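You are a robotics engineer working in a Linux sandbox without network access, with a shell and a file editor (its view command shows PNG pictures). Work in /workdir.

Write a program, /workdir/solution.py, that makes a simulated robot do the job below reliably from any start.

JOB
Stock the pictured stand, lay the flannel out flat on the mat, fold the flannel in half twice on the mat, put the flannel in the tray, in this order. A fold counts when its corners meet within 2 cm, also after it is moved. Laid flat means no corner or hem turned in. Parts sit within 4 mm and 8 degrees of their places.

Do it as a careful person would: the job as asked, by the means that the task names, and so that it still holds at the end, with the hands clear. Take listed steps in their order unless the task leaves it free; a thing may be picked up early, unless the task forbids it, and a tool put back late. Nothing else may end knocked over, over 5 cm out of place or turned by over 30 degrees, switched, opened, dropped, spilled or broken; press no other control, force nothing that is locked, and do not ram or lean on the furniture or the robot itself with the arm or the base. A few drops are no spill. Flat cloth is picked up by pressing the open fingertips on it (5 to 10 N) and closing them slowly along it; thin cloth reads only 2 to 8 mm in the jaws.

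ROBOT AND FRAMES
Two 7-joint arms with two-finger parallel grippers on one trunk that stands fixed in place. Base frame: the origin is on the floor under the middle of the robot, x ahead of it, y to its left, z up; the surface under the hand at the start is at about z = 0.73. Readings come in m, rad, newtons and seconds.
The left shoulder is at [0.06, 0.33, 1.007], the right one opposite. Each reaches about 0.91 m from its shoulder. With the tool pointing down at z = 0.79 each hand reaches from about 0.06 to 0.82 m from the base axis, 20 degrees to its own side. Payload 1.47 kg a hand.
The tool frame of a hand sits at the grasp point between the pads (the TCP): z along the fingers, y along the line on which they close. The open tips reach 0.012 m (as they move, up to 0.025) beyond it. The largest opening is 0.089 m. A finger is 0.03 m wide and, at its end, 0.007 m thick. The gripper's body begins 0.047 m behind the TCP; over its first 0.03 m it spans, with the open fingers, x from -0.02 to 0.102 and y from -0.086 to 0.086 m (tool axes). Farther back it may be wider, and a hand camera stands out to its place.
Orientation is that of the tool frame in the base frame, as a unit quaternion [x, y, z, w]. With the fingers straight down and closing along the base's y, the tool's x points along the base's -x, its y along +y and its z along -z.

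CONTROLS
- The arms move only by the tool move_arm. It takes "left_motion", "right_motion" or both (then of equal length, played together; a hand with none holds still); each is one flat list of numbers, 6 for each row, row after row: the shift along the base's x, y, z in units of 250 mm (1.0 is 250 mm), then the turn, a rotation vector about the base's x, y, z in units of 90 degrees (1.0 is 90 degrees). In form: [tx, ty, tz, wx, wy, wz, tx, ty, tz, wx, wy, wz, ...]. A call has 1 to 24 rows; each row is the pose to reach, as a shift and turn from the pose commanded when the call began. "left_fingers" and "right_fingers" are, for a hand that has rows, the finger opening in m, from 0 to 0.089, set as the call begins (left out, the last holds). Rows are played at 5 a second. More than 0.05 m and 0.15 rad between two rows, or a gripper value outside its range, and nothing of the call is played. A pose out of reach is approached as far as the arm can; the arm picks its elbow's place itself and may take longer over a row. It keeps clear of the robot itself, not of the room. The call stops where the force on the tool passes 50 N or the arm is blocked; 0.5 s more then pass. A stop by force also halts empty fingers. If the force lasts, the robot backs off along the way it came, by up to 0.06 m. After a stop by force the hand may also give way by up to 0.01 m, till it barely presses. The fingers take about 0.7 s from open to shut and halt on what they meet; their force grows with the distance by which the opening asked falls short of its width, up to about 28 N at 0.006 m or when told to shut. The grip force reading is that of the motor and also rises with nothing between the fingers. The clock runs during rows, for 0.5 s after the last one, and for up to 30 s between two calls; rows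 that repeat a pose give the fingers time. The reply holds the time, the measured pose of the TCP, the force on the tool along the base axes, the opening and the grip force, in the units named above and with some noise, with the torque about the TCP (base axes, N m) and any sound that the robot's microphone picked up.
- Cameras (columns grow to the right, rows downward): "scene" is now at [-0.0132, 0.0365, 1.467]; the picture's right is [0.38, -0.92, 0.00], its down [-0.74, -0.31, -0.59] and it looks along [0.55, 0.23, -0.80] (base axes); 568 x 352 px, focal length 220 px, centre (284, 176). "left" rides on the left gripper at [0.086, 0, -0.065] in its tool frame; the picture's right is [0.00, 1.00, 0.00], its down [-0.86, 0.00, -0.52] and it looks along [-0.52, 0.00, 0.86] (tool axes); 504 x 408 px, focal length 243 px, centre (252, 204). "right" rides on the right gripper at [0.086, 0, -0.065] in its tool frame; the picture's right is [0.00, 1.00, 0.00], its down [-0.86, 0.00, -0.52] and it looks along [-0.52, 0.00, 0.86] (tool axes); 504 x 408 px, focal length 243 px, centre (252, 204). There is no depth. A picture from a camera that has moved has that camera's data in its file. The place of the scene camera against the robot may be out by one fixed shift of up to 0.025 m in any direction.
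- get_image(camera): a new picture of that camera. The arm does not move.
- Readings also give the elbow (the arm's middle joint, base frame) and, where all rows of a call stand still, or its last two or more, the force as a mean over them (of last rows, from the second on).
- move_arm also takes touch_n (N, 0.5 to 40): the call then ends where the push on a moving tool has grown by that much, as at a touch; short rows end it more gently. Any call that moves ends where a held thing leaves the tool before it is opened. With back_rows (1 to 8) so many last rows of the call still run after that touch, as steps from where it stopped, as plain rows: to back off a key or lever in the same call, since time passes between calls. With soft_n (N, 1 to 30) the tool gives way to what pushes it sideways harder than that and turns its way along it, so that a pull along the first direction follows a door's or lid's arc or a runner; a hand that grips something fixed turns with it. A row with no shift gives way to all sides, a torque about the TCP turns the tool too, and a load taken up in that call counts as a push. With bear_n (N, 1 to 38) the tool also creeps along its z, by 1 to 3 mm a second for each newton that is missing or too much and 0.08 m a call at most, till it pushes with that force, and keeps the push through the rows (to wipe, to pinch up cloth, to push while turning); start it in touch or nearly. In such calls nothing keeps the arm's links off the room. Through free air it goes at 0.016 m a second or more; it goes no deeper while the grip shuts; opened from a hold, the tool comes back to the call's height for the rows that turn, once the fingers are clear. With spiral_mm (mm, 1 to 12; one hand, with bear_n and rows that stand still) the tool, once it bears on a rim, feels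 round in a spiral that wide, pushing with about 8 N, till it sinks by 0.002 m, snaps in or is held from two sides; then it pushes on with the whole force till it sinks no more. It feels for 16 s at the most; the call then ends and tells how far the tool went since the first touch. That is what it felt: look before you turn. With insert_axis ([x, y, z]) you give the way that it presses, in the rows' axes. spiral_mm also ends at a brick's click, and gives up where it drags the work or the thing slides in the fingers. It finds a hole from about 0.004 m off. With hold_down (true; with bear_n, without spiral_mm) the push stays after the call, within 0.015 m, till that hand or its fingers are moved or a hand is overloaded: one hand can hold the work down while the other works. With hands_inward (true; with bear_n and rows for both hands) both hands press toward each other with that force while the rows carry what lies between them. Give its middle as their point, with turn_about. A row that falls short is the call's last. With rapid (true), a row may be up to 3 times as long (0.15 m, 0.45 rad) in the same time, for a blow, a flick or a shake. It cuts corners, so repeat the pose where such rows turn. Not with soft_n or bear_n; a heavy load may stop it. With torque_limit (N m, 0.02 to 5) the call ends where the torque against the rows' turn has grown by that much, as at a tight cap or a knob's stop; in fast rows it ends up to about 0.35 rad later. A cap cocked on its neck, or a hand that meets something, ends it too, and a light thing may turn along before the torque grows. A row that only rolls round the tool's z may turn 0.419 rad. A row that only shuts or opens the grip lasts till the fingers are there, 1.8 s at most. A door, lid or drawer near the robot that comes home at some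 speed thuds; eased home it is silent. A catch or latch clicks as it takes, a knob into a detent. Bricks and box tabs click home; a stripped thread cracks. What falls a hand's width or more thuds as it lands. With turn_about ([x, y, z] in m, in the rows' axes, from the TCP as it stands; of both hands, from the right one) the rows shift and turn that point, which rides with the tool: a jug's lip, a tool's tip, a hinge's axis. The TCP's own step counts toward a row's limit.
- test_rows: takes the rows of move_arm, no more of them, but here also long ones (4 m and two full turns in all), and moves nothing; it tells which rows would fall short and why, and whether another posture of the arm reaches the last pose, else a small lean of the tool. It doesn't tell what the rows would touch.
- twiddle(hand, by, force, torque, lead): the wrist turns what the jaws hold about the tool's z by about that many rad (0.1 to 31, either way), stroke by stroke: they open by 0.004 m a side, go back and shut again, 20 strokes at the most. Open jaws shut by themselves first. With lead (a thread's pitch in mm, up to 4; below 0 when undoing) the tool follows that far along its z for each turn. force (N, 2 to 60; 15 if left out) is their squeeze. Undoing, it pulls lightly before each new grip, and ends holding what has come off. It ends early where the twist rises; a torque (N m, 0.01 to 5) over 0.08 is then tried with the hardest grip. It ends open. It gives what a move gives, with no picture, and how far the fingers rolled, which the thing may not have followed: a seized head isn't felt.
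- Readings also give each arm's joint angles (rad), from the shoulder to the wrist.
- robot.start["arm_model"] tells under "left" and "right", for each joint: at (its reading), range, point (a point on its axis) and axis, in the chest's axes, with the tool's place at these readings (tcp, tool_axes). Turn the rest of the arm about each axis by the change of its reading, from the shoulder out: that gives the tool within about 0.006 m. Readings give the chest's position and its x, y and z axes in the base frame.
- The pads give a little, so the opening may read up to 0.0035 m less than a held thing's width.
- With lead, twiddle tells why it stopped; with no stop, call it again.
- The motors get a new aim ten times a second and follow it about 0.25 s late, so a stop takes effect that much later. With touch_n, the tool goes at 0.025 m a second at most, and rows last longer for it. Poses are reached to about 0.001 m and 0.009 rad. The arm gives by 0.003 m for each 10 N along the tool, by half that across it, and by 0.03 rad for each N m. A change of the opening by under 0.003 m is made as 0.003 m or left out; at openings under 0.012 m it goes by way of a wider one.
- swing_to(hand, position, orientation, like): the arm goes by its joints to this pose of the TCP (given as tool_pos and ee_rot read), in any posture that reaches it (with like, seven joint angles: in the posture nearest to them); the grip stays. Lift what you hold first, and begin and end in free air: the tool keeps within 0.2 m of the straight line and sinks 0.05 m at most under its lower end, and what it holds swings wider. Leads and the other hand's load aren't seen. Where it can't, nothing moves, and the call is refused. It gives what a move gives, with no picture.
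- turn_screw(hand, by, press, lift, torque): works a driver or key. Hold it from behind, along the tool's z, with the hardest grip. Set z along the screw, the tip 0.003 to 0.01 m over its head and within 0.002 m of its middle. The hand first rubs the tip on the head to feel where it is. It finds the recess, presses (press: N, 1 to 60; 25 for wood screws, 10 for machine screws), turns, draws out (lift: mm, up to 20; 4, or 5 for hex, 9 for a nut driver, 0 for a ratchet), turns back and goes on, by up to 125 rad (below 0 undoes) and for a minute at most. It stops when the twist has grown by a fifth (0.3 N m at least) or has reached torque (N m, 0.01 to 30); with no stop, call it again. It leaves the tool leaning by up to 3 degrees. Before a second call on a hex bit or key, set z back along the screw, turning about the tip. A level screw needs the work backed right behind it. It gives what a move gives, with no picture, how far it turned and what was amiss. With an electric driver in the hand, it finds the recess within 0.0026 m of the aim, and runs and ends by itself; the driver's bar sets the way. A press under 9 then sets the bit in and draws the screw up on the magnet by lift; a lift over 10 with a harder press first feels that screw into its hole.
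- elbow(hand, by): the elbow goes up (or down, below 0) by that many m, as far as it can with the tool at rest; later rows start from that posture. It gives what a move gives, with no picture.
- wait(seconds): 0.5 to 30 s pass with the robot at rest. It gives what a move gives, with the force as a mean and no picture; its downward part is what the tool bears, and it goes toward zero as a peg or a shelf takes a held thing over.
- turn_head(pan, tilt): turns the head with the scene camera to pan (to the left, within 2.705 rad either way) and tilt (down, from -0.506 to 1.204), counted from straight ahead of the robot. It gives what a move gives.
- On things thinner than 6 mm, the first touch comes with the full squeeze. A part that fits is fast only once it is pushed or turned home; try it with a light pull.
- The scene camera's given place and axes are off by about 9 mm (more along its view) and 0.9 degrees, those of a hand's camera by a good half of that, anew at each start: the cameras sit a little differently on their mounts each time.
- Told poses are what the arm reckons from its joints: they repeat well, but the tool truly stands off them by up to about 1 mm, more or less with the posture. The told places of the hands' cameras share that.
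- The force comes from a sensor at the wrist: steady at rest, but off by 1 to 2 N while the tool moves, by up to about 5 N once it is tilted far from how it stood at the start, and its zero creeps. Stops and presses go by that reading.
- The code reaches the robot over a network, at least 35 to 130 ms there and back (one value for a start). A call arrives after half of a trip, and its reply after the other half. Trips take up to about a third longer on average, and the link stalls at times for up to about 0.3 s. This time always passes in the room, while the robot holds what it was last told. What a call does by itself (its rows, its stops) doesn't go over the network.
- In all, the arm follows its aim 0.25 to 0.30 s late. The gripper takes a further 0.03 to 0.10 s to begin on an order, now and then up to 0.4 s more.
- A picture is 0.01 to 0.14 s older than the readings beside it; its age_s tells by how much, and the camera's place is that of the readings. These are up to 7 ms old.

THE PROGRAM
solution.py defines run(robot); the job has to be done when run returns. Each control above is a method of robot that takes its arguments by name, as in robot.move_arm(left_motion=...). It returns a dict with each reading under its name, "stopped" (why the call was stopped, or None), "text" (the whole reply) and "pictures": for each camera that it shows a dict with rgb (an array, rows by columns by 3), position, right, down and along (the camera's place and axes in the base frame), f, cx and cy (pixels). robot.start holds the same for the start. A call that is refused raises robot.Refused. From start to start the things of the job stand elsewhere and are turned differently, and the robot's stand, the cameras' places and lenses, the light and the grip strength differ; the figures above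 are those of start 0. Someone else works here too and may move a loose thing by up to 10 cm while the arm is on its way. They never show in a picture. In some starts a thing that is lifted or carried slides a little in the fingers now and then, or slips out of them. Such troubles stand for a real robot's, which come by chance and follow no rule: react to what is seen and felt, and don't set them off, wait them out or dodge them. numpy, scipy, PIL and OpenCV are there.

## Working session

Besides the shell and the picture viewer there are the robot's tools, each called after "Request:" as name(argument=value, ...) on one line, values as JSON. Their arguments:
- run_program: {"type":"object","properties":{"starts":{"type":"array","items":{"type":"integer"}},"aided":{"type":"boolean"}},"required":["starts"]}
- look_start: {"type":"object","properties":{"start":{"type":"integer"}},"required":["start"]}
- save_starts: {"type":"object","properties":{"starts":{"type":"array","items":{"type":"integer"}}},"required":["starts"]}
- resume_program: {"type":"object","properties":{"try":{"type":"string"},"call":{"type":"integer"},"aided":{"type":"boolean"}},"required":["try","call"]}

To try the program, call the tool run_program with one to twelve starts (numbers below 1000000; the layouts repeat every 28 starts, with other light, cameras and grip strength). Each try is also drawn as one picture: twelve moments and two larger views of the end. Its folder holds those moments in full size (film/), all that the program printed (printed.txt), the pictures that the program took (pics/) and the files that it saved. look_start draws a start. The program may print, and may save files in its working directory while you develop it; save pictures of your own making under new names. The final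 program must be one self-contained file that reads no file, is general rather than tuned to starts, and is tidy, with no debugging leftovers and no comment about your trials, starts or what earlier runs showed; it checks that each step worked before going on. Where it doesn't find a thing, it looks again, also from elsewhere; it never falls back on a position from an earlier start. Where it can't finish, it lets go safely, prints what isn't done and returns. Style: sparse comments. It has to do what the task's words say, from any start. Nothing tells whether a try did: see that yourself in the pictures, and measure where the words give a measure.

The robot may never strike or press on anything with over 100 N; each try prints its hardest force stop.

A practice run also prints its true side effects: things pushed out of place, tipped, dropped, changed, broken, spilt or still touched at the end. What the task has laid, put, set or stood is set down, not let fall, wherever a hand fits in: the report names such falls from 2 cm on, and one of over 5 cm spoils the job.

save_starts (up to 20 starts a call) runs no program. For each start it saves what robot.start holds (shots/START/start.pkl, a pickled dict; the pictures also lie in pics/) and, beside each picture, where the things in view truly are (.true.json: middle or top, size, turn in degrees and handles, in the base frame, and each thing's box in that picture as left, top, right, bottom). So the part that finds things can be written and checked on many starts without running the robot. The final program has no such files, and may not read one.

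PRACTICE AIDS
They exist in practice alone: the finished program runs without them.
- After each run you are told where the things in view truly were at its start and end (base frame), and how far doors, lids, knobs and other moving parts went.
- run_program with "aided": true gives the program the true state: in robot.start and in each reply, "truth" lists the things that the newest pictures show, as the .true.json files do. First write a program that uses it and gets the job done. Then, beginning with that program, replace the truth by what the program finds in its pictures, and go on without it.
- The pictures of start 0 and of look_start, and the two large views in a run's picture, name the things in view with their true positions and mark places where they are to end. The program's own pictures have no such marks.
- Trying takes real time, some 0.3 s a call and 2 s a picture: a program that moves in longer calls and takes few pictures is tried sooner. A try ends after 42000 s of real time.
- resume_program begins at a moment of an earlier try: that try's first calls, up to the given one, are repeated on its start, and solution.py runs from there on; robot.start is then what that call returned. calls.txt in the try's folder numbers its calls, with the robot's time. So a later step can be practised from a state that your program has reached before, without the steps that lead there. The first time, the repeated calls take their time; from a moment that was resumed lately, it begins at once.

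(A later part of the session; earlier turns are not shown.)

```bash
cd /workdir; cat dev/exp_c9.py; echo ------; cat dev/exp_c5.py; echo -----; cat dev/r3.py; cat dev/t_mock9.py; cat dev/lib.py
```

```text
_run = run
CAP = {'t': 900}
class Capped(Spy):
    def __getattr__(s, name):
        if s.last['t'] > CAP['t']: raise Trouble('time cap')
        return Spy.__getattr__(s, name)
_survey = Bench.survey
def _told(bench):
    _survey(bench)
    print(errors(bench), '\nwall', bench.wall - bench[MAT].p[1], bench.rig.mount)
Bench.survey = _told
Stocker.run = Stocker.steady_stand

def true_state():
    t = TRUTH.get('flannel'); c = np.array(t['own_corners'])
    worst = 1000 * max(norm(a - b) for a in c for b in c)
    pairs = sorted(1000 * norm(c[i] - c[j]) for i in range(4) for j in range(i))[:2]
    return t, c, worst, pairs
LINE, BASE = [], {}
def mm(v): return ','.join('%d' % round(1000 * x) for x in v)
def dbg(*a):
    print(*a)
    if a[0] == 'pinch': LINE.append('g' + ','.join('%.1f' % (1000 * g) for g in a[3]))
    elif str(a[0]).startswith('choose'): LINE.append(a[0][7:10])
    elif str(a[0]).startswith('curl'): LINE.append('c' + a[0][5:])
    elif str(a[0]).startswith('flat '): LINE.append('u%s/s%s/b%d,%d' % (*a[0].split()[1:], a[1][:2].max(), a[1][2:].max()))
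    elif a[0] == 'STEP':
        t, c, worst, pairs = true_state()
        if a[1].startswith(('flat', 'lay')): BASE['order'] = [int(np.argmax(c @ w)) for w in ([1, 1, 0], [-1, 1, 0], [-1, -1, 0], [1, -1, 0])]
        o = BASE['order']; c = c[o]
        text = ('A%.0f x%s y%s' % (worst, mm(c[:, 0] - c[1, 0]), mm(c[:, 1] - c[1, 1])) if worst < 90 else
                'P%.0f,%.0f far%s near%s' % (*pairs, mm((c[0] - c[1])[:2]), mm((c[3] - c[2])[:2])) if pairs[1] < 60 else ''.join(map(str, o)) + ' o%.2f' % t['lies_open'])
        builtins.print(a[1][:22], ' '.join(LINE), text, 'z' + mm(c[:, 2] - TABLE), '>%d' % a[3], a[4], flush=True)
        LINE.clear()
_look = dbg_look
def dbg_look(folder, tag, hands=None):
    if tag == 'hang' or tag == 'shut' and folder.rig.gap('right') > 0.02: return
    if tag == 'down' or tag == 'shut' and (true_state()[3][1] > 60 or hands == ['left']): return
    _look(folder, tag, ['right'])
    if tag == 'high' and true_state()[2] < 90:
        LINE.append('hang' + mm(folder.tips('right')[2] - true_state()[1][BASE['order'], 2]))
def extra_views(self, o):
    self.bench.park('left')
    for v in ((0.13, -4.4, 0.9), (0.16, -3.6, 0.3)): self.bench.view_of('right', o.box[2], *v)
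    self.bench.park('right')
STROKE = STROKE._replace(press=(3, 6)[START // 2 % 2])
def _frun(self):
    global PACKET
    def untouched_sheet(outline): return not self.touched and outline.unevenness() < 0.016
    def untouched_strip(outline): return not self.touched and outline.is_folded(SIDE / 2, SIDE, self.leeway + 0.004)
    def strip(o):
        LINE.append('v%d %s' % (self.is_strip(o), mm(o.size)))
        return true_state()[3][1] <= 26 and true_state()[2] > 300 and o.is_folded(SIDE / 2, SIDE, 0.01)
    def near(o): return true_state()[2] < 50
    def packet(o):
        LINE.append('v%d %s f%.3f' % (self.is_packet(o), mm(o.size), o.area / o.size.prod())); return near(o)
    def stow(o):
        global PACKET
        PACKET = PACKET._replace(depth=(0.036, 0.029)[(START + stalls) % 2], gap=(0.048, 0.042)[(START + stalls) % 2], drift=(0.018, 0.015)[(START + stalls) % 2])
        LINE.append('d%d' % (1000 * PACKET.depth)); return self.stow(o)
    def top(o):
        LINE.append('N%d' % STROKE.press); return self.draw_top(o)
    steps = [Step(self.spread, self.is_flat, None, 0.42, HEM.top, "flat"),
             Step(self.first_fold, strip, untouched_sheet, 0.35, CREASE.top, "fold1"),
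             Step(self.second_fold, packet, untouched_strip, 0.28, PACKET.top, "fold2"),
             Step(self.even_out, packet, near, 0.28, PACKET.top, "even"),
             Step(top, packet, near, 0.28, PACKET.top, "top"),
             Step(stow, packet, near, 0.3, PACKET.top, "stow"),
             Step(top, packet, near, 0.3, PACKET.top, "top")]
    self.bench.lowest = TABLE + 0.13
    Clearer(self.bench).run()
    done, stalls, outline = 0, 0, self.look()
    for count in range(99):
        was, step, self.touched, self.leeway = done, steps[done], False, 0.0003 * max(0, min(count, 12) - 8)
        finished = step.do(outline)
        self.let_go()
        outline = self.look(step.height, step.top)
        worked = step.worked(outline) if finished or done > 2 else False
        if finished and worked: done, stalls = done + 1, 0
        elif done and stalls < 2 and step.repeatable(outline): stalls += 1
        else: done = 0
        dbg("STEP", step.name, "->", done, "t=%.0f" % self.rig.now["t"])
        if done == len(steps) or done == 0 and (was >= 2 or self.rig.now['t'] > 600): return
Folder.run = _frun
def run(robot):
    spy = Capped(robot)
    _run(spy)
    builtins.print('end t=%.0f' % spy.last['t'])
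------

_run = run
CAP = {'t': 1e9}
class Capped(Spy):
    def __getattr__(s, name):
        if s.last['t'] > CAP['t']: raise Trouble('time cap')
        return Spy.__getattr__(s, name)
_survey = Bench.survey
def _told(bench):
    _survey(bench)
    print(errors(bench), '\nwall', bench.wall - bench[MAT].p[1], bench.rig.mount)
Bench.survey = _told
_stock = Stocker.run
def _stocked(self):
    try:
        _stock(self); print('STOCKED t=%.0f' % self.rig.now['t'])
    finally:
        CAP['t'] = self.rig.now['t'] + 740
Stocker.run = _stocked

def true_state():
    t = TRUTH.get('flannel'); c = np.array(t['own_corners'])
    worst = 1000 * max(norm(a - b) for a in c for b in c)
    pairs = sorted(1000 * norm(c[i] - c[j]) for i in range(4) for j in range(i))[:2]
    return t, c, worst, pairs
LINE = []
def dbg(*a):
    print(*a)
    if a[0] == 'pinch': LINE.append('g' + ','.join('%.1f' % (1000 * g) for g in a[3]))
    elif str(a[0]).startswith('choose'): LINE.append(a[0][7:10])
    elif str(a[0]).startswith('curl'): LINE.append(a[0].replace(' ', '') + a[1].replace(' ', ''))
    elif a[0] == 'STEP':
        t, c, worst, pairs = true_state(); tray = TRUTH.get('tray', {})
        builtins.print(a[1][:4] + a[1][-4:], ' '.join(LINE), 'o%.2f' % t['lies_open'], 'A%.0f' % worst if worst < 90 else 'P%.0f,%.0f' % tuple(pairs) if pairs[1] < 60 else '',
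                       'z' + ','.join('%d' % round(1000 * (z - .73)) for z in c[:, 2]), '>%d' % a[3], a[4], flush=True)
        print('  tray', tray.get('centre'), tray.get('yaw'))
        LINE.clear()
def either(name, true):
    own = getattr(Folder, name)
    static = name == 'is_loose_packet'
    def check(self, outline):
        mine = own(outline) if static else own(self, outline)
        real = bool(true(self, outline))
        print('verdict', name, mine, real)
        if mine != real: LINE.append('%s:own%d' % (name[3:7], mine))
        return mine or real
    setattr(Folder, name, check)
def true_flat(self, outline):
    t, c, worst, pairs = true_state()
    k = np.argmin(norm(c[:, :2] - outline.corners[2]))
    return max(outline.unevenness(), outline.bluntness()) < 0.011 and c[k, 2] - .73 <= .008 and outline.shear() < .009 and self.bench[MAT].inset(outline.corners).min() > -0.012
either('is_flat', true_flat)
either('is_strip', lambda s, o: true_state()[3][1] <= 26 and true_state()[2] > 300 and o.is_folded(SIDE / 2, SIDE, 0.01))
either('is_packet', lambda s, o: true_state()[2] <= 22)
either('is_stowed', lambda s, o: true_state()[2] <= 20 and s.in_tray(o))
_look = Folder.look
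def _more(self, height=0.42, top=HEM.top):
    outline = _look(self, height, top)
    if TRUTH.get('flannel') and true_state()[2] < 50:
        t0, hand, corner = self.rig.now['t'], "left" if self.place[1] > 0.03 else "right", outline.box[2]
        def extra_view(*a): self.bench.view_of(hand, corner, *a)
        for a in ((0.13, -0.8, 1.0), (0.15, -PI / 2, 0.0), (0.13, -PI, 0.6), (0.12, -4.6, 0.8)):
            extra_view(*a)
        self.bench.park(hand)
        CAP['t'] += self.rig.now['t'] - t0
        print('EXTRA %.0f' % (self.rig.now['t'] - t0))
    return outline
Folder.look = _more
_fold = Folder.run
def _twice(self):
    _fold(self)
    builtins.print('DONE')
    Clearer.run = lambda self: None
    _fold(self)
Folder.run = _twice
def run(robot):
    spy = Capped(robot)
    _run(spy)
    builtins.print('end t=%.0f' % spy.last['t'])
-----
exec(open('/workdir/dev/lib.py').read())
vs = views_of('/workdir/runs/069_start491', 'p*_left_view_of.pkl')
ims = []
for v in vs[-6:]:
    c = np.array(v.truth['flannel']['own_corners'])
    o = Outline(v, c.mean(0)[:2], 0.9, 0.002)
    im = cv2.resize(v.rgb[:270, 100:400], None, fx=2, fy=2, interpolation=cv2.INTER_CUBIC)
    for q in (v.project(np.insert(o.points, 2, TABLE + .002, 1)) - [100, 0] + .5) * 2 - .5: cv2.circle(im, tuple(q.round().astype(int)), 0, (0, 255, 0), -1)
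    for q in (v.project(c) - [100, 0] + .5) * 2 - .5: cv2.circle(im, tuple(q.round().astype(int)), 3, (255, 0, 0), 1)
    ims.append(im)
show(ims, 3)
import sys; sys.path.insert(0,'/workdir/dev')
from t_mock import *
G=Folder.spot.__globals__
G.update(START=392,TRUTH={'flannel':{'own_corners':np.random.rand(4,3)*.01,'lies_open':1,'top_z':0}},builtins=builtins,errors=None)
exec(open('/workdir/dev/'+sys.argv[2]).read().replace('class Capped(Spy)','class Capped').replace('_run = run',''),G)
f,m=folder_on(int(sys.argv[1])); mat=f.bench[MAT].p[:2]
def go(name,poly,fn=None):
    m.poly=poly; f.place=poly.mean(0); o=f.look(); t=m.t; c=time.time()
    r=fn(f,o) if fn else getattr(f,name)(o); f.let_go(); G['dbg']('STEP',name if name!='is_flat' else 'flat','->',1,'t'); builtins.print(name,r,'%.0f s, %.1f cpu'%(m.t-t,time.time()-c))
go('is_flat',Box(mat,0,.335,.335).box)
go('spread',Box(mat,0,.335,.3).box)
go('first_fold',Box(mat,0,.335,.335).box)
go('second_fold',Box(mat,0,.335,.17).box)
go('even_out',Box(mat-[.05,.05],0,.17,.17).box)
go('stow',Box(mat-[.05,.05],0,.17,.17).box)
go('draw_top',Box(mat-[.05,.05],0,.17,.17).box)
go('draw_top',Box(f.bench[TRAY].p[:2],tray_heading(f.bench[TRAY]),.17,.17).box)
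"""Loads src/*.py into this namespace for offline work."""
import glob, pickle, sys, time
for _f in sorted(glob.glob('/workdir/src/*.py')):
    exec(compile(open(_f).read(), _f, 'exec'))
np.set_printoptions(precision=4, suppress=True, linewidth=200)
from PIL import Image
sys.path.insert(0, '/workdir/dev')
from mont import mont
def load(pattern):
    return [dict(pickle.load(open(f, 'rb')), file=f) for f in sorted(glob.glob(pattern))]
def show(ims, cols, scale=1.0, labels=None, out='/workdir/view/a.png'):
    mont([Image.fromarray(np.ascontiguousarray(i)) for i in ims], out, cols, scale, labels or [''] * len(ims))
NAMES = {'stand': 'polishing stand', 'tin': 'wax tin', 'lid': 'wax tin lid', 'block': 'buffing block', 'rouge': 'rouge bar', 'board': 'polishing board'}
def overlay(view, things, half=60, zoom=3, centre=None, ):
    c = view.project(things[0].p if centre is None else centre).round()
    im = cv2.resize(cv2.getRectSubPix(view.rgb, (2 * half + 1, 2 * half + 1), tuple(c)), None, fx=zoom, fy=zoom, interpolation=cv2.INTER_CUBIC)
    for t in things:
        for q in t.edges_in(view)[1]:
            q = (q - c + half + .5) * zoom - .5
            cv2.circle(im, (int(round(q[0] * 8)), int(round(q[1] * 8))), 8, (0, 255, 255), -1, cv2.LINE_AA, 3)
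    return im
def tilt_deg(t): return np.degrees(np.arccos(np.clip(t.axis[2], -1, 1)))
def yaw_deg(t): return np.degrees(angle_of(t.rot.apply([1, 0, 0])))
def layout(s):
    import json
    T = {}
    for f in glob.glob('/workdir/shots/%d/**/*.true.json' % (s % 28), recursive=True):
        t = json.load(open(f)); t = t if isinstance(t, list) else t.get('things', t)
        T.update({x['name']: x for x in t})
    return T
def against_truth(t): return ""
import re
def mount_of(run):
    t = open(run + '/log.txt').read()
    return [np.array(eval(x)) for x in re.findall(r"array\((\[[^]]*\])\)", t[t.index('wall'):].split('\n')[0])]
def views_of(run, pattern):
    m = mount_of(run); out = []
    for p in load(run + '/' + pattern):
        h = 'right' if '_right_' in p['file'] else 'left'
        v = View(p, m[h == 'right'], p['state'][h + '_finger_gap']); v.truth = p['truth']; v.state = p['state']; v.file = p['file']
        v.pose = Pose.of(p['state'][h + '_tool_pos'], Rot.from_quat(p['state'][h + '_ee_rot']), 0); out.append(v)
    return out
def true_thing(shape, truth):
    t = truth[NAMES[shape.name]]
    return Thing(shape, t['centre'], turned(np.radians(t['yaw']))), t['tilt']
def cloth_truth(): return ''
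def corner_truth(p): return ''
def dbg(*a): pass
def dbg_look(*a): pass
```

```bash
cd /workdir; sed -n 365,385p src/50_cloth.py; cat dev/t_mock.py
```

```text
                            wrap(facing + PI / 2, pinch.yaw + turn, PI)) for short, up in path] for hand, pinch in pair.items()}

    def lifting(self, pair, spot, span):
        """The stops that lift the held hem from where the hands are and turn it across the spot."""
        tips, stops = {hand: self.tips(hand)[:2] for hand in HANDS}, {hand: [] for hand in HANDS}
        across, middle = tips["left"] - tips["right"], (tips["left"] + tips["right"]) / 2
        top = {hand: laying[0] for hand, laying in self.laying(pair, spot, span).items()}
        goal, turn = (top["left"].place + top["right"].place) / 2, wrap(angle_of(spot.way) - PI / 2 - angle_of(across))
        for share, rise in ((0, 0.2), (0.15, 0.45), (0.4, 0.7), (0.7, 0.9), (1, 1)):
            places = abreast(middle + share * (goal - middle), angle_of(-spot.way) - (1 - share) * turn, span + (1 - rise) * (norm(across) - span))
            for hand in HANDS:
                stops[hand].append(Stop(places[hand], top[hand].height * rise, pair[hand].yaw + share * (top[hand].yaw - pair[hand].yaw)))
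        return stops

    def choose(self, outline, spot):
        """The best pinches at the two ends of a hem, in the order in which to make them; None if no hem can be taken."""
        def stops_of(pair):
            return {hand: stops[2::4] for hand, stops in self.laying(pair, spot, SIDE - 2 * HEM.overlap).items()}

        def joins(ends, *tips):
            return all(any(norm(tip.p - end) < 0.045 for end in ends) for tip in tips)
"""Runs the cloth steps on a kinematic mock robot that draws a purple polygon."""
import sys; sys.path.insert(0,'/workdir/dev')
from t_plan import *
class Mock:
    class Refused(Exception): pass
    def __init__(s):
        s.p={'left':Pose((.36,.52,.95),-1.8),'right':Pose((.33,-.17,.95),-1.6)}; s.g={h:OPEN for h in HANDS}; s.t=0; s.poly=None; s.cloth=.0042; s.log=[]; s.start=s.state()
    def state(s,f=0):
        r={'t':s.t,'stopped':None,'text':'every row is in reach'}
        for h in HANDS:
            w=s.p[h].yaw-azimuth(h,s.p[h].p)+PI
            r.update({h+'_tool_pos':s.p[h].p,h+'_ee_rot':s.p[h].rot.as_quat(),h+'_wrist_force':[0,0,f],h+'_finger_gap':s.g[h],h+'_joint angles':[0,0,0,0,0,0,w if h=='left' else -w],h+'_elbow':SHOULDER[h]})
        return r
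    def move_arm(s,**k):
        for h in HANDS:
            if h+'_motion' in k:
                rows=np.reshape(k[h+'_motion'],(-1,6)); assert len(rows)<=24
                d=np.diff(np.vstack([np.zeros(6),rows]),axis=0); assert norm(d[:,:3]).max()*.25<=.0501,d
                s.p[h]=Pose.of(s.p[h].p+.25*rows[-1,:3],Rot.from_rotvec(rows[-1,3:]*PI/2)*s.p[h].rot,s.p[h].yaw+rows[-1,5]*PI/2); n=len(rows)
                if h+'_fingers' in k: s.g[h]=max(k[h+'_fingers'],s.cloth)
                s.log.append((h,s.p[h].point([0,0,.0255]).round(3),s.g[h]))
        s.t+=n*.2+.6
        return s.state(k.get('bear_n',0))
    def test_rows(s,**k): return s.state()
    def get_image(s,camera):
        P=s.p[camera]; ax=P.rot.as_matrix()@CAMERA_AXES
        pic=dict(rgb=np.full((408,504,3),90,np.uint8),position=P.point(CAMERA_MOUNT),right=ax[:,0],down=ax[:,1],along=ax[:,2],f=243,cx=252,cy=204)
        v=View(pic,np.zeros(6)); pl=v.on_plane(np.indices((408,504))[::-1].transpose(1,2,0),.732)[...,:2]
        m=np.all([(pl-a)@left_of(b-a)>0 for a,b in zip(s.poly,np.roll(s.poly,-1,0))],0); pic['rgb'][m]=(140,80,170)
        return {'pictures':{camera:pic}}
def folder_on(s):
    b=cleared(s); m=Mock(); b.rig=Rig(m); b.lowest=TABLE+.13; Clearer.find_tray=lambda self: self.bench[TRAY]
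    return Folder(b),m
if __name__=='__main__':
    f,m=folder_on(int(sys.argv[1])); mat=f.bench[MAT].p[:2]; tray=f.bench[TRAY]
    def go(name,poly,check=None):
        m.poly=poly; f.place=poly.mean(0); o=f.look(); t=m.t; c=time.time()
        ok=check and getattr(f,check)(o); r=getattr(f,name)(o); f.let_go(); builtins.print(name,ok,r,'%.0f s, %.1f cpu'%(m.t-t,time.time()-c))
    go('spread',Box(mat,0.1,.3,.25).box); go('draw',Box(mat-[0,.2],0.1,.2,.15).box)
    go('first_fold',Box(mat,0,.335,.335).box,'is_flat'); go('second_fold',Box(mat,0,.335,.17).box,'is_strip')
    go('even_out',Box(mat-[.05,.05],0,.17,.17).box,'is_packet'); go('stow',Box(mat-[.05,.05],0,.17,.17).box)
    go('spread',Box(tray.p[:2],tray_heading(tray),.17,.17).box,'is_stowed')
    for z,xy in ((.02,(.2,.1)),(.02,tray.p[:2]),(.3,(.4,.2))):
        f.rig.go('right',Pose.by_point(vec(xy,TABLE+z),-1.6),fingers=0); f.holding={'right':Pinch.across('right',vec(xy),vec(0,1),vec(1,0),HEM,0)}; m.log=[]; f.let_go(); builtins.print([l[1].tolist() for l in m.log if l[0]=='right'])
```

```bash
cd /workdir; cat src/30_stand.py
```

```text
# ---------------------------------------------------------------- stocking the stand

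Grasp = namedtuple("Grasp", "pose width cost")
SURE = 0.6
LID_RISE = 0.005


def grasps(thing):
    """Ways of taking a thing by two opposite sides."""
    axes, size = thing.rot.as_matrix().T, thing.shape.size
    upper = np.argmax(np.abs(axes[:, 2]))
    top = axes[upper] * np.sign(axes[upper, 2])
    if thing.shape.form != "disc":
        sides = [(sign * axes[k], size[k]) for k in range(3) for sign in (-1, 1) if k != upper and size[k] < OPEN]
    elif upper == 2:
        sides = [(thing.rot.apply(vec(heading(a), 0)), size[0]) for a in np.arange(24) * PI / 12]
    else:
        top = unit(UP - axes[2] * axes[2, 2])
        sides = [(sign * np.cross(top, axes[2]), size[0]) for sign in (-1, 1)]
    pitches = (0, -0.2, 0.2, -0.4, 0.4) + ((-0.7, 0.7, -0.95, 0.95) if thing.tilt > 0.7 else ())
    depths = [depth for depth in (0.024, 0.02, 0.016, 0.012, 0.0085, 0.006, 0.003) if 0.1 * size[upper] < depth < size[upper]]
    sides = [(across, width, 0.6 * abs(across[2])) for across, width in sides] + [
        (unit(across * [1, 1, 0]), width, 1 + 5 * abs(across[2])) for across, width in sides if 0.05 < abs(across[2]) < 0.35]
    for (across, width, cost), pitch, depth in itertools.product(sides, pitches, depths):
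        along = Rot.from_rotvec(across * pitch).apply(-unit(top - across * (top @ across)))
        p = thing.p + top * (size[upper] / 2 - depth) - along * tip_reach(width)
        pose = Pose.of(p, Rot.from_matrix(np.column_stack([np.cross(across, along), across, along])), azimuth("left", p) - PI)
        yield Grasp(pose, width, cost + 2 * abs(pitch) + 1.2 * np.log(depths[0] / depth))


def gripped(thing, pose):
    """A thing in the tool's frame, once the pads have squared it up."""
    held = thing.inside(pose)
    axes = held.rot.as_matrix().T
    across = axes[np.argmax(np.abs(axes[:, 1]))]
    if thing.shape.form == "disc":
        across = unit([0, 1, 0] - axes[2] * axes[2, 1])
    return Thing(thing.shape, held.p * [1, 0, 1], Rot.from_rotvec(np.cross(across, [0, np.sign(across[1]), 0])) * held.rot)


def twins(thing):
    """The turns in which a thing takes up the same room."""
    count = 24 if thing.shape.form == "disc" else {STAND: 1, BLOCK: 2, ROUGE: 4}[thing.shape]
    flips = [Rot.identity()] + ([Rot.from_rotvec([PI, 0, 0])] if thing.shape is ROUGE else [])
    return [Thing(thing.shape, thing.p, thing.rot * turned(2 * PI * k / count) * flip) for k in range(count) for flip in flips]


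def carrying(held, target):
    """The tool pose that brings a held thing to a target."""
    rot = target.rot * held.rot.inv()
    p = target.p - rot.apply(held.p)
    return Pose.of(p, rot, azimuth("left", p) - PI)


def slant_between(a, b):
    return np.arccos(min(1.0, abs(a.axis @ b.axis) if a.shape is ROUGE else a.axis @ b.axis))


class Stocker:
    """Puts the parts into the stand with the left hand."""

    def __init__(self, bench):
        self.bench, self.rig, self.seated = bench, bench.rig, {}
        self.held, self.width, self.shunned = None, 0.0, []

    # ---- seeing

    def note_stand(self, stand):
        self.bench.note(stand)
        for part in self.seated.values():
            self.bench.note(part.carried_by(stand))

    def seat(self, shape):
        """Where a part belongs."""
        if shape is LID:
            tin = self.bench[TIN]
            return Thing(LID, tin.point(UP * ((TIN.size[2] - LID.size[2]) / 2 + LID_RISE)), self.bench[STAND].rot)
        z = STAND.size[2] / 2 - POCKET_DEPTH + shape.size[2] / 2
        return Thing(shape, (POCKET_X[shape.name], 0, z), Rot.identity()).carried_by(self.bench[STAND])

    def close_views(self, place, height):
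        yaw = self.rig.aim["left"].yaw
        turn = 1.1 if yaw - azimuth("left", place) < -2.6 else -1.1
        return [self.bench.view_of("left", place, height, yaw + extra, 0.4) for extra in (0, turn)]

    def search(self, shape, views, middle, size):
        if shape is STAND:
            return find_stand(views, middle, size)
        views = [view.without(self.bench[other] for other in self.seated if other is not shape) for view in views]
        found, before = find_part(shape, views, middle, size), self.bench[shape].p
        in_shadow = [fit_part(shape, views, before, lean) for lean in (0.28, 0.45) if found.score < 0.75]
        return best_of([found] + [thing for thing in in_shadow if thing.score > SURE and norm(thing.p - before) < 0.008])

    def inspect(self, shape):
        """Finds a thing afresh from close by; where it is gone, looks for it from higher up and from other sides."""
        bench, place = self.bench, self.bench[shape].p
        for attempt in range(6):
            views = self.close_views(place, 0.25 if shape is STAND else 0.2)
            thing = self.search(shape, views, place, 0.34)
            dbg("inspect", shape.name, thing.score, against_truth(thing))
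            if thing.score > SURE and norm((thing.p - place)[:2]) < 0.045:
                self.note_stand(thing) if shape is STAND else bench.note(thing)
                return thing, views
            if thing.score <= SURE:
                spots = [place[:2]] + [bench[BOARD].p[:2] + [x, y - 0.1 * (attempt // 2)] for x, y in ((0.1, 0), (-0.08, 0))]
                views = [bench.view_of("left", spot, 0.34, -0.5 - k - attempt % 3, 0.2) for k, spot in enumerate(spots)]
                thing = self.search(shape, views, bench[BOARD].p - [0, 0.1 * (attempt // 2), 0], 0.7)
            place = thing.p if thing.score > 0.3 else place
        raise Trouble(f"the {shape.name} was not found")

    def in_hand(self, view):
        """Measures how the held thing sits in the fingers; False if it is not seen there."""
        pose, view = self.rig.pose("left"), view.masked(view.blank())
        tool = np.kron(np.eye(2), pose.rot.as_matrix())
        trust = tool @ np.diag([2e5, 2e5, 2e5, 3e4, 50, 3e4]) @ tool.T
        best = fit(self.held.carried_by(pose), [view], (5, 4, 3, 2, 2, 1.5), trust)
        if best.score < 0.75:
            slides = [Thing(self.held.shape, self.held.p + [x, 0, z], Rot.from_rotvec([0, pitch, 0]) * self.held.rot)
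                      for x, z, pitch in grid((-0.005, 0, 0.005), (0, 0.005, 0.01), (-0.3, -0.15, 0, 0.15, 0.3))]
            other = best_of(fit(slide.carried_by(pose), [view], (8, 6, 4, 3, 2, 1.5), trust) for slide in slides)
            best = other if other.score > best.score + 0.05 else best
        dbg("in hand", best.shape.name, best.score, (best.inside(pose).p - self.held.p) * 1000, against_truth(best))
        if best.score > 0.45:
            self.held = best.inside(pose)
        return best.score > 0.45

    def check_stand(self, view):
        """Measures the stand again; False if it is no longer about there."""
        load = [self.held.carried_by(self.rig.pose("left"))] if self.held else []
        view = view.without(load + [self.bench[shape] for shape in self.seated])
        stand = fit(self.bench[STAND], [view], (8, 6, 4, 3, 2, 2, 1.5), np.diag([1e3, 1e3, 1e6, 1e5, 1e5, 10]))
        dbg("check stand", stand.score, (stand.p - self.bench[STAND].p) * 1000, against_truth(stand))
        if stand.score > SURE:
            self.note_stand(stand)
        return stand.score > SURE

    def sits(self, shape, views):
        """Whether the pictures show the top of a part where it belongs."""
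        seat, others = self.seat(shape), [self.bench[other] for other in self.seated if other is not shape]
        top = Shape(shape.name, shape.form, shape.size, 0, shape.edges[shape.edges[:, 2] > (-1 if shape is LID else 0)])
        nearer = [view.without(thing for thing in others if thing.shape is not TIN and norm(thing.p - view.eye) < norm(seat.p - view.eye)) for view in views]
        seen = fit(Thing(top, seat.p, seat.rot), nearer, (5, 4, 3, 2, 1.5), np.diag([1e5, 1e5, 1e6, 3e3, 3e3, 100]))
        dbg("sits", shape.name, seen.score, (seen.p - seat.p) * 1000, np.degrees(slant_between(seen, seat)), against_truth(seat))
        return seen.score > 0.5 and norm(seen.p - seat.p) < 0.004 and slant_between(seen, seat) < 0.12

    # ---- planning

    def strain(self, pose, width, shape, play):
        """How awkward a pose with the fingers round a thing is; None if the hand does not fit or reach there."""
        skip = [shape] + ([TIN] if shape is LID and norm(pose.p - self.bench[TIN].p) < 0.05 else [])
        gap = min(OPEN, width + play)
        if not within_reach("left", pose) or self.bench.hand_room(pose, gap, width, skip=skip) < 0:
            return None
        room = self.bench.hand_room(pose, gap, width, skip=skip + [BOARD, STAND], floor=0)
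        failed = sum(norm(pose.p - other.p) < 0.02 and (pose.rot * other.rot.inv()).magnitude() < 0.35 for other in self.shunned)
        return 2 * failed + (1 - rises(room, 0, 0.015)) + (1 - rises(wrist_slack("left", pose), 0.3, 0.8)) + 2 * (1 - rises(reach_slack("left", pose), 0, 0.04))

    def placing(self, held, width, targets, start, most_lean):
        """The easiest pose that sets a held thing on one of the targets, with its cost and that target."""
        options = [(carrying(held, target), target) for target in targets]
        options = sorted(((0.25 * abs(pose.yaw - start.yaw) + 2 * norm(pose.lean), pose, target) for pose, target in options
                          if norm(pose.lean) < most_lean), key=lambda option: option[0])
        best = (np.inf, None, None)
        for cost, pose, target in options:
            if cost > best[0]:
                break
            strain = self.strain(pose, width, held.shape, 0.01)
            if strain is not None and cost + strain < best[0]:
                best = (cost + strain, pose, target)
        return best

    def rate(self, thing, targets, most_lean):
        """The cost of the easiest grasp that also allows setting the thing on one of the targets, and that grasp."""
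        yaw, best = self.rig.aim["left"].yaw, (np.inf, None)
        ranked = sorted((grasp._replace(cost=grasp.cost + 0.08 * abs(grasp.pose.yaw - yaw)) for grasp in grasps(thing)), key=lambda grasp: grasp.cost)
        for grasp in ranked:
            if grasp.cost > best[0]:
                break
            strain = self.strain(grasp.pose, grasp.width, thing.shape, 0.014)
            if strain is not None and grasp.cost + strain < best[0]:
                cost = grasp.cost + strain + self.placing(gripped(thing, grasp.pose), grasp.width, targets, grasp.pose, most_lean)[0]
                best = min(best, (cost, grasp), key=lambda option: option[0])
        return best

    def plan(self, thing):
        """A grasp, and the places to set the part on first if it cannot go straight into the stand."""
        seat = self.seat(thing.shape)
        grasp, places = self.rate(thing, twins(seat), 0.45)[1] if slant_between(thing, seat) < 0.7 else None, None
        if grasp is None:
            places = self.free_places(thing.shape, thing.p)
            grasp = self.rate(thing, places, 1.0)[1]
        if grasp is None and thing.tilt > 0.7:
            places = self.halfway_places(places)
            grasp = self.rate(thing, places, 1.0)[1]
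        if grasp is None:
            raise Trouble(f"there is no room to grip the {thing.shape.name}")
        return grasp, places

    def free_places(self, shape, near):
        """A part upright in all turns on the most open spot of the board."""
        board = self.bench[BOARD]
        spots = board.point(grid(np.arange(-0.12, 0.121, 0.01), np.arange(-0.06, 0.061, 0.01), [0.005 + shape.size[2] / 2]))
        room = np.min([thing.distance(spots) for other, thing in self.bench.things.items() if other not in (shape, BOARD, MAT)], 0)
        spot = spots[np.argmax(np.minimum(room, 0.07) - 0.1 * norm(spots - near))]
        return [twin for yaw in ([0] if shape.form == "disc" else np.arange(4) * PI / 8) for twin in twins(Thing(shape, spot, turned(yaw)))]

    def halfway_places(self, upright):
        """The ways of laying a part on its side from which it can most easily be stood up on one of these places."""
        shape, spot = upright[0].shape, upright[0].p
        falls = [Rot.from_rotvec(PI / 2 * axis) for axis in np.eye(3)[:2 if shape is BLOCK else 1]]
        places = [settled(shape, turned(yaw) * fall, spot, BOARD_TOP) for yaw in np.arange(12) * PI / 6 for fall in falls]
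        costs = [self.rate(place, upright, 1.0)[0] for place in places]
        return [twin for place, cost in zip(places, costs) if cost < min(costs) + 1.5 for twin in twins(place)]

    def firm_place(self, stand):
        """The nearest place off the mat where the board bears the stand under all its pockets; None if it had best stay."""
        bench, board, options = self.bench, self.bench[BOARD], []
        for x, y, turn in grid(np.arange(-0.13, 0.131, 0.01), np.arange(-0.07, 0.071, 0.01), np.arange(-1.6, 1.61, 0.2)):
            place = Thing(STAND, vec(board.point([x, y, 0])[:2], BOARD_TOP + STAND.size[2] / 2), turned(stand.yaw + turn))
            shift = norm((place.p - stand.p)[:2])
            options.append((shift + 0.06 * abs(turn) + 0.04 * (shift > 0.046 or abs(turn) > 0.5), place))
        best = (self.in_the_way(stand) - 0.04 if self.is_firm(stand) else np.inf, None)
        for cost, place in sorted(options, key=lambda option: option[0]):
            if cost > best[0]:
                break
            if self.is_firm(place, 0.004):
                hull = place.hull()
                room = min(bench[shape].distance(hull).min() for shape in PARTS)
                cost += 3 * max(0, 0.035 - room) + self.in_the_way(place)
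                if room > 0.008 and cost < best[0] and self.rate(stand, [place], 0.45)[1]:
                    best = (cost, place)
        return best[1]

    def in_the_way(self, stand):
        return 6 * max(0, self.bench[MAT].inset(stand.hull()).max() - 0.012)

    def is_firm(self, stand, margin=0.0):
        feet = stand.point([(-0.08, -0.015, 0), (-0.08, 0.015, 0), (0.08, -0.01, 0), (0.08, 0.01, 0)])
        borne = self.bench[BOARD].inset(feet).min() > margin or stand.p[2] < BOARD_TOP + 0.004
        return stand.tilt < 0.03 and borne and norm((feet - SHOULDER["left"])[:, :2]).max() < 0.67 - 2 * margin

    # ---- handling

    def holds(self):
        if self.held and self.rig.gap("left") < self.width - 0.007:
            self.bench.note(self.held.carried_by(self.rig.pose("left")))
            self.held = None
        return self.held is not None

    def take(self, thing, views, grasp):
        """Grips a thing, after a last look at it from just above."""
        rig, gap = self.rig, min(OPEN, grasp.width + 0.014)
        if not self.bench.travel("left", grasp.pose.backed(0.045), fingers=min(OPEN, gap + 0.02)):
            self.shunned.append(grasp.pose)
            return False
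        view = rig.look("left")
        seen = fit(thing, [view], (6, 4, 3, 2), np.diag([1e5, 1e5, 1e7, 1e3, 1e3, 10]))
        dbg("last look", seen.score, (seen.p - thing.p) * 1000, against_truth(seen))
        if seen.score < 0.5 or norm(seen.p - thing.p) > 0.004:
            return False
        thing, held = fit(thing, views + [view], (3, 2, 1.5), RESTING if thing.level else LOOSE), thing.inside(grasp.pose)
        pose = carrying(held, thing)
        rig.go("left", pose.backed(0.028), fingers=gap, rest=2)
        if not rig.go("left", pose, step=0.004, rest=2, touch_n=5) and norm(rig.pose("left").p - pose.p) > 0.003:
            self.shunned.append(grasp.pose)
            rig.go("left", grasp.pose.backed(0.045))
            return False
        rig.stay("left", 2, fingers=grasp.width + 0.004)
        rig.stay("left", 3, fingers=grasp.width - 0.012)
        dbg("gripped", rig.gap("left"), rig.force("left"))
        if abs(rig.gap("left") - grasp.width) > 0.007:
            rig.stay("left", 2, fingers=gap)
            rig.go("left", pose.backed(0.045))
            return False
        self.held, self.width = gripped(thing, rig.pose("left")), rig.gap("left")
        rig.go("left", pose.moved(0.012 * UP), step=0.004, rest=2)
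        return self.holds()

    def release(self):
        pose = self.rig.pose("left")
        thing = self.bench.note(self.held.carried_by(pose))
        self.rig.stay("left", 3, fingers=self.width + 0.011)
        self.held = None
        self.rig.go("left", pose.backed(0.03), pose.backed(0.03).moved(0.02 * UP), step=0.012, rest=2)
        return thing

    def lower(self, pose, past):
        """Lowers the held thing toward a pose till it is borne. Returns how far above the pose it stopped."""
        self.rig.go("left", pose.moved(-past * UP), step=max(0.0013, past / 40), rest=1, touch_n=3)
        return self.rig.pose("left").p[2] - pose.p[2]

    def set_down(self, targets):
        """Sets the held thing on one of the targets, or as it is where it is if none can be reached."""
        rig = self.rig
        if self.held.shape is not STAND:
            self.in_hand(rig.look("left"))
        pose = self.placing(self.held, self.width, targets, rig.aim["left"], 1.0)[1]
        if pose is None:
            load = self.held.carried_by(rig.aim["left"])
            shift = vec((targets[0].p - load.p)[:2], BOARD_TOP - load.hull()[:, 2].min())
            pose = rig.aim["left"].moved(shift)
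        arrived = self.bench.travel("left", pose.moved(0.012 * UP), self.held)
        if self.holds():
            self.lower(pose if arrived else rig.pose("left"), 0.015 if arrived else 0.15)
            self.release()

    def let_go(self):
        """Sets whatever the hand still holds on a free spot of the board."""
        if self.holds():
            self.set_down(self.free_places(self.held.shape, self.rig.pose("left").p))

    def aim_at(self, shape):
        return self.placing(self.held, self.width, twins(self.seat(shape)), self.rig.aim["left"], 0.5)[1]

    def hover(self, shape):
        """Holds the part beside its place and measures both in one picture. Returns whether both were seen."""
        bench, pose = self.bench, self.aim_at(shape)
        if pose is None:
            return False
        spots = [pose.moved(vec(ahead * heading(pose.yaw), up)) for ahead in (0.05, 0.025, 0) for up in np.arange(0.022, 0.07, 0.006)]
        for spot in spots:
            points = spot.point(np.vstack([hand_points(round(self.width, 3), 0), self.held.hull()]))
            if within_reach("left", spot) and bench.room(points, [shape]) > 0.006:
                bench.travel("left", spot, self.held)
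                break
        if not self.holds():
            return False
        view = self.rig.look("left")
        return self.in_hand(view) and self.check_stand(view)

    def line_up(self, shape, depth):
        """Brings the part just over its place, correcting for slides. Returns the pose that seats it."""
        for attempt in range(3):
            pose, before = self.aim_at(shape), self.held
            if pose is None:
                return None
            above = pose.moved(self.bench[STAND].axis * (depth + 0.004))
            if attempt == 0:
                self.bench.travel("left", above, self.held)
            if not (self.rig.settle("left", above) and self.holds() and self.in_hand(self.rig.look("left"))):
                return None
            if norm(self.held.p - before.p) < 0.001 and slant_between(self.held, before) < 0.03:
                self.held = before
                return pose
        return None

    def insert(self, shape):
        """Sinks the held part into its pocket, or the lid onto the tin, feeling for the way in if it meets the rim."""
        rig, depth = self.rig, LID.size[2] - LID_RISE if shape is LID else POCKET_DEPTH
        pose = self.hover(shape) and self.line_up(shape, depth)
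        if not pose:
            return False
        left = self.lower(pose, 0.004)
        dbg("lowered", shape.name, left, rig.force("left"))
        if left > 0.0035:
            rig.stay("left", 2, bear_n=10, spiral_mm=4, insert_axis=(-self.bench[STAND].axis).tolist())
            left = rig.pose("left").p[2] - pose.p[2]
            dbg("spiral", left, rig.sounds)
        if left > 0.0035:
            rig.go("left", rig.pose("left").moved(0.02 * UP), step=0.005, rest=2)
            return False
        if self.holds():
            self.release()
        self.seated[shape] = self.seat(shape).inside(self.bench[STAND])
        self.note_stand(self.bench[STAND])
        view = rig.look("left")
        if self.check_stand(view) and self.sits(shape, [view]) or self.sits(shape, self.inspect(STAND)[1]):
            return True
        del self.seated[shape]
        return False

    def press_lid(self):
        """Presses the middle of the lid with the shut fingertips till it snaps home. One that is felt too high is cocked, and is left."""
        rig, top = self.rig, self.bench[LID].point(UP * LID.size[2] / 2)
        poses = [Pose.by_point(top, rig.aim["left"].yaw + turn, lean * unit((top - SHOULDER["left"])[:2]))
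                 for lean, turn in grid((0, 0.15, 0.3), (0, 1, -1, 2, -2))]
        pose = next((pose for pose in poses if self.strain(pose, 0.0, LID, 0.0) is not None), poses[0])
        if "snap" in rig.sounds or not self.bench.travel("left", pose.moved(0.015 * UP), fingers=0):
            return "snap" in rig.sounds
        rig.go("left", pose.moved(-0.006 * UP), step=0.002, rest=1, touch_n=4)
        dbg("lid touch", rig.pose("left").p[2] - pose.p[2])
        for force in (15, 24, 29, 34, 38, 38):
            rig.stay("left", 5, bear_n=force, insert_axis=[0, 0, -1])
            height = rig.pose("left").p[2] - pose.p[2]
            dbg("press", force, height, rig.force("left"), rig.sounds)
            if "snap" in rig.sounds or not -0.0045 < height < 0.0025:
                break
        rig.go("left", pose.moved(0.03 * UP), step=0.01, rest=2)
        return "snap" in rig.sounds or -0.0045 < height < -0.002 and self.sits(LID, self.inspect(STAND)[1])

    def steady_stand(self):
        """A stand that hangs over the board's edge would rock or be in the flannel's way, so it is set further onto the board."""
        for _ in range(4):
            stand, views = self.inspect(STAND)
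            place = self.firm_place(stand)
            if place is None:
                return
            dbg("moving stand", place.p - stand.p, place.yaw - stand.yaw)
            if self.take(stand, views, self.rate(stand, [place], 0.45)[1]):
                self.set_down([place])

    def stock(self, shape):
        for _ in range(9):
            self.bench.unwind("left")
            thing, views = self.inspect(shape)
            grasp, places = self.plan(thing)
            dbg("grasp", shape.name, not places, grasp.pose.p, grasp.pose.yaw, grasp.pose.lean, grasp.width, grasp.cost)
            if not self.take(thing, views, grasp):
                continue
            if places:
                self.set_down(places)
                continue
            self.rig.sounds = ""
            if self.insert(shape):
                if shape is not LID or self.press_lid():
                    return
                del self.seated[LID]
            self.let_go()
            self.inspect(STAND)
        raise Trouble(f"the {shape.name} could not be put into its place")

    def run(self):
        self.steady_stand()
        for _ in range(3):
            for shape in PARTS:
                if shape not in self.seated:
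                    self.stock(shape)
            views = self.inspect(STAND)[1]
            self.seated = {shape: part for shape, part in self.seated.items() if shape is TIN or self.sits(shape, views)}
            if len(self.seated) == len(PARTS):
                return
        raise Trouble("the parts do not stay in their places")
```

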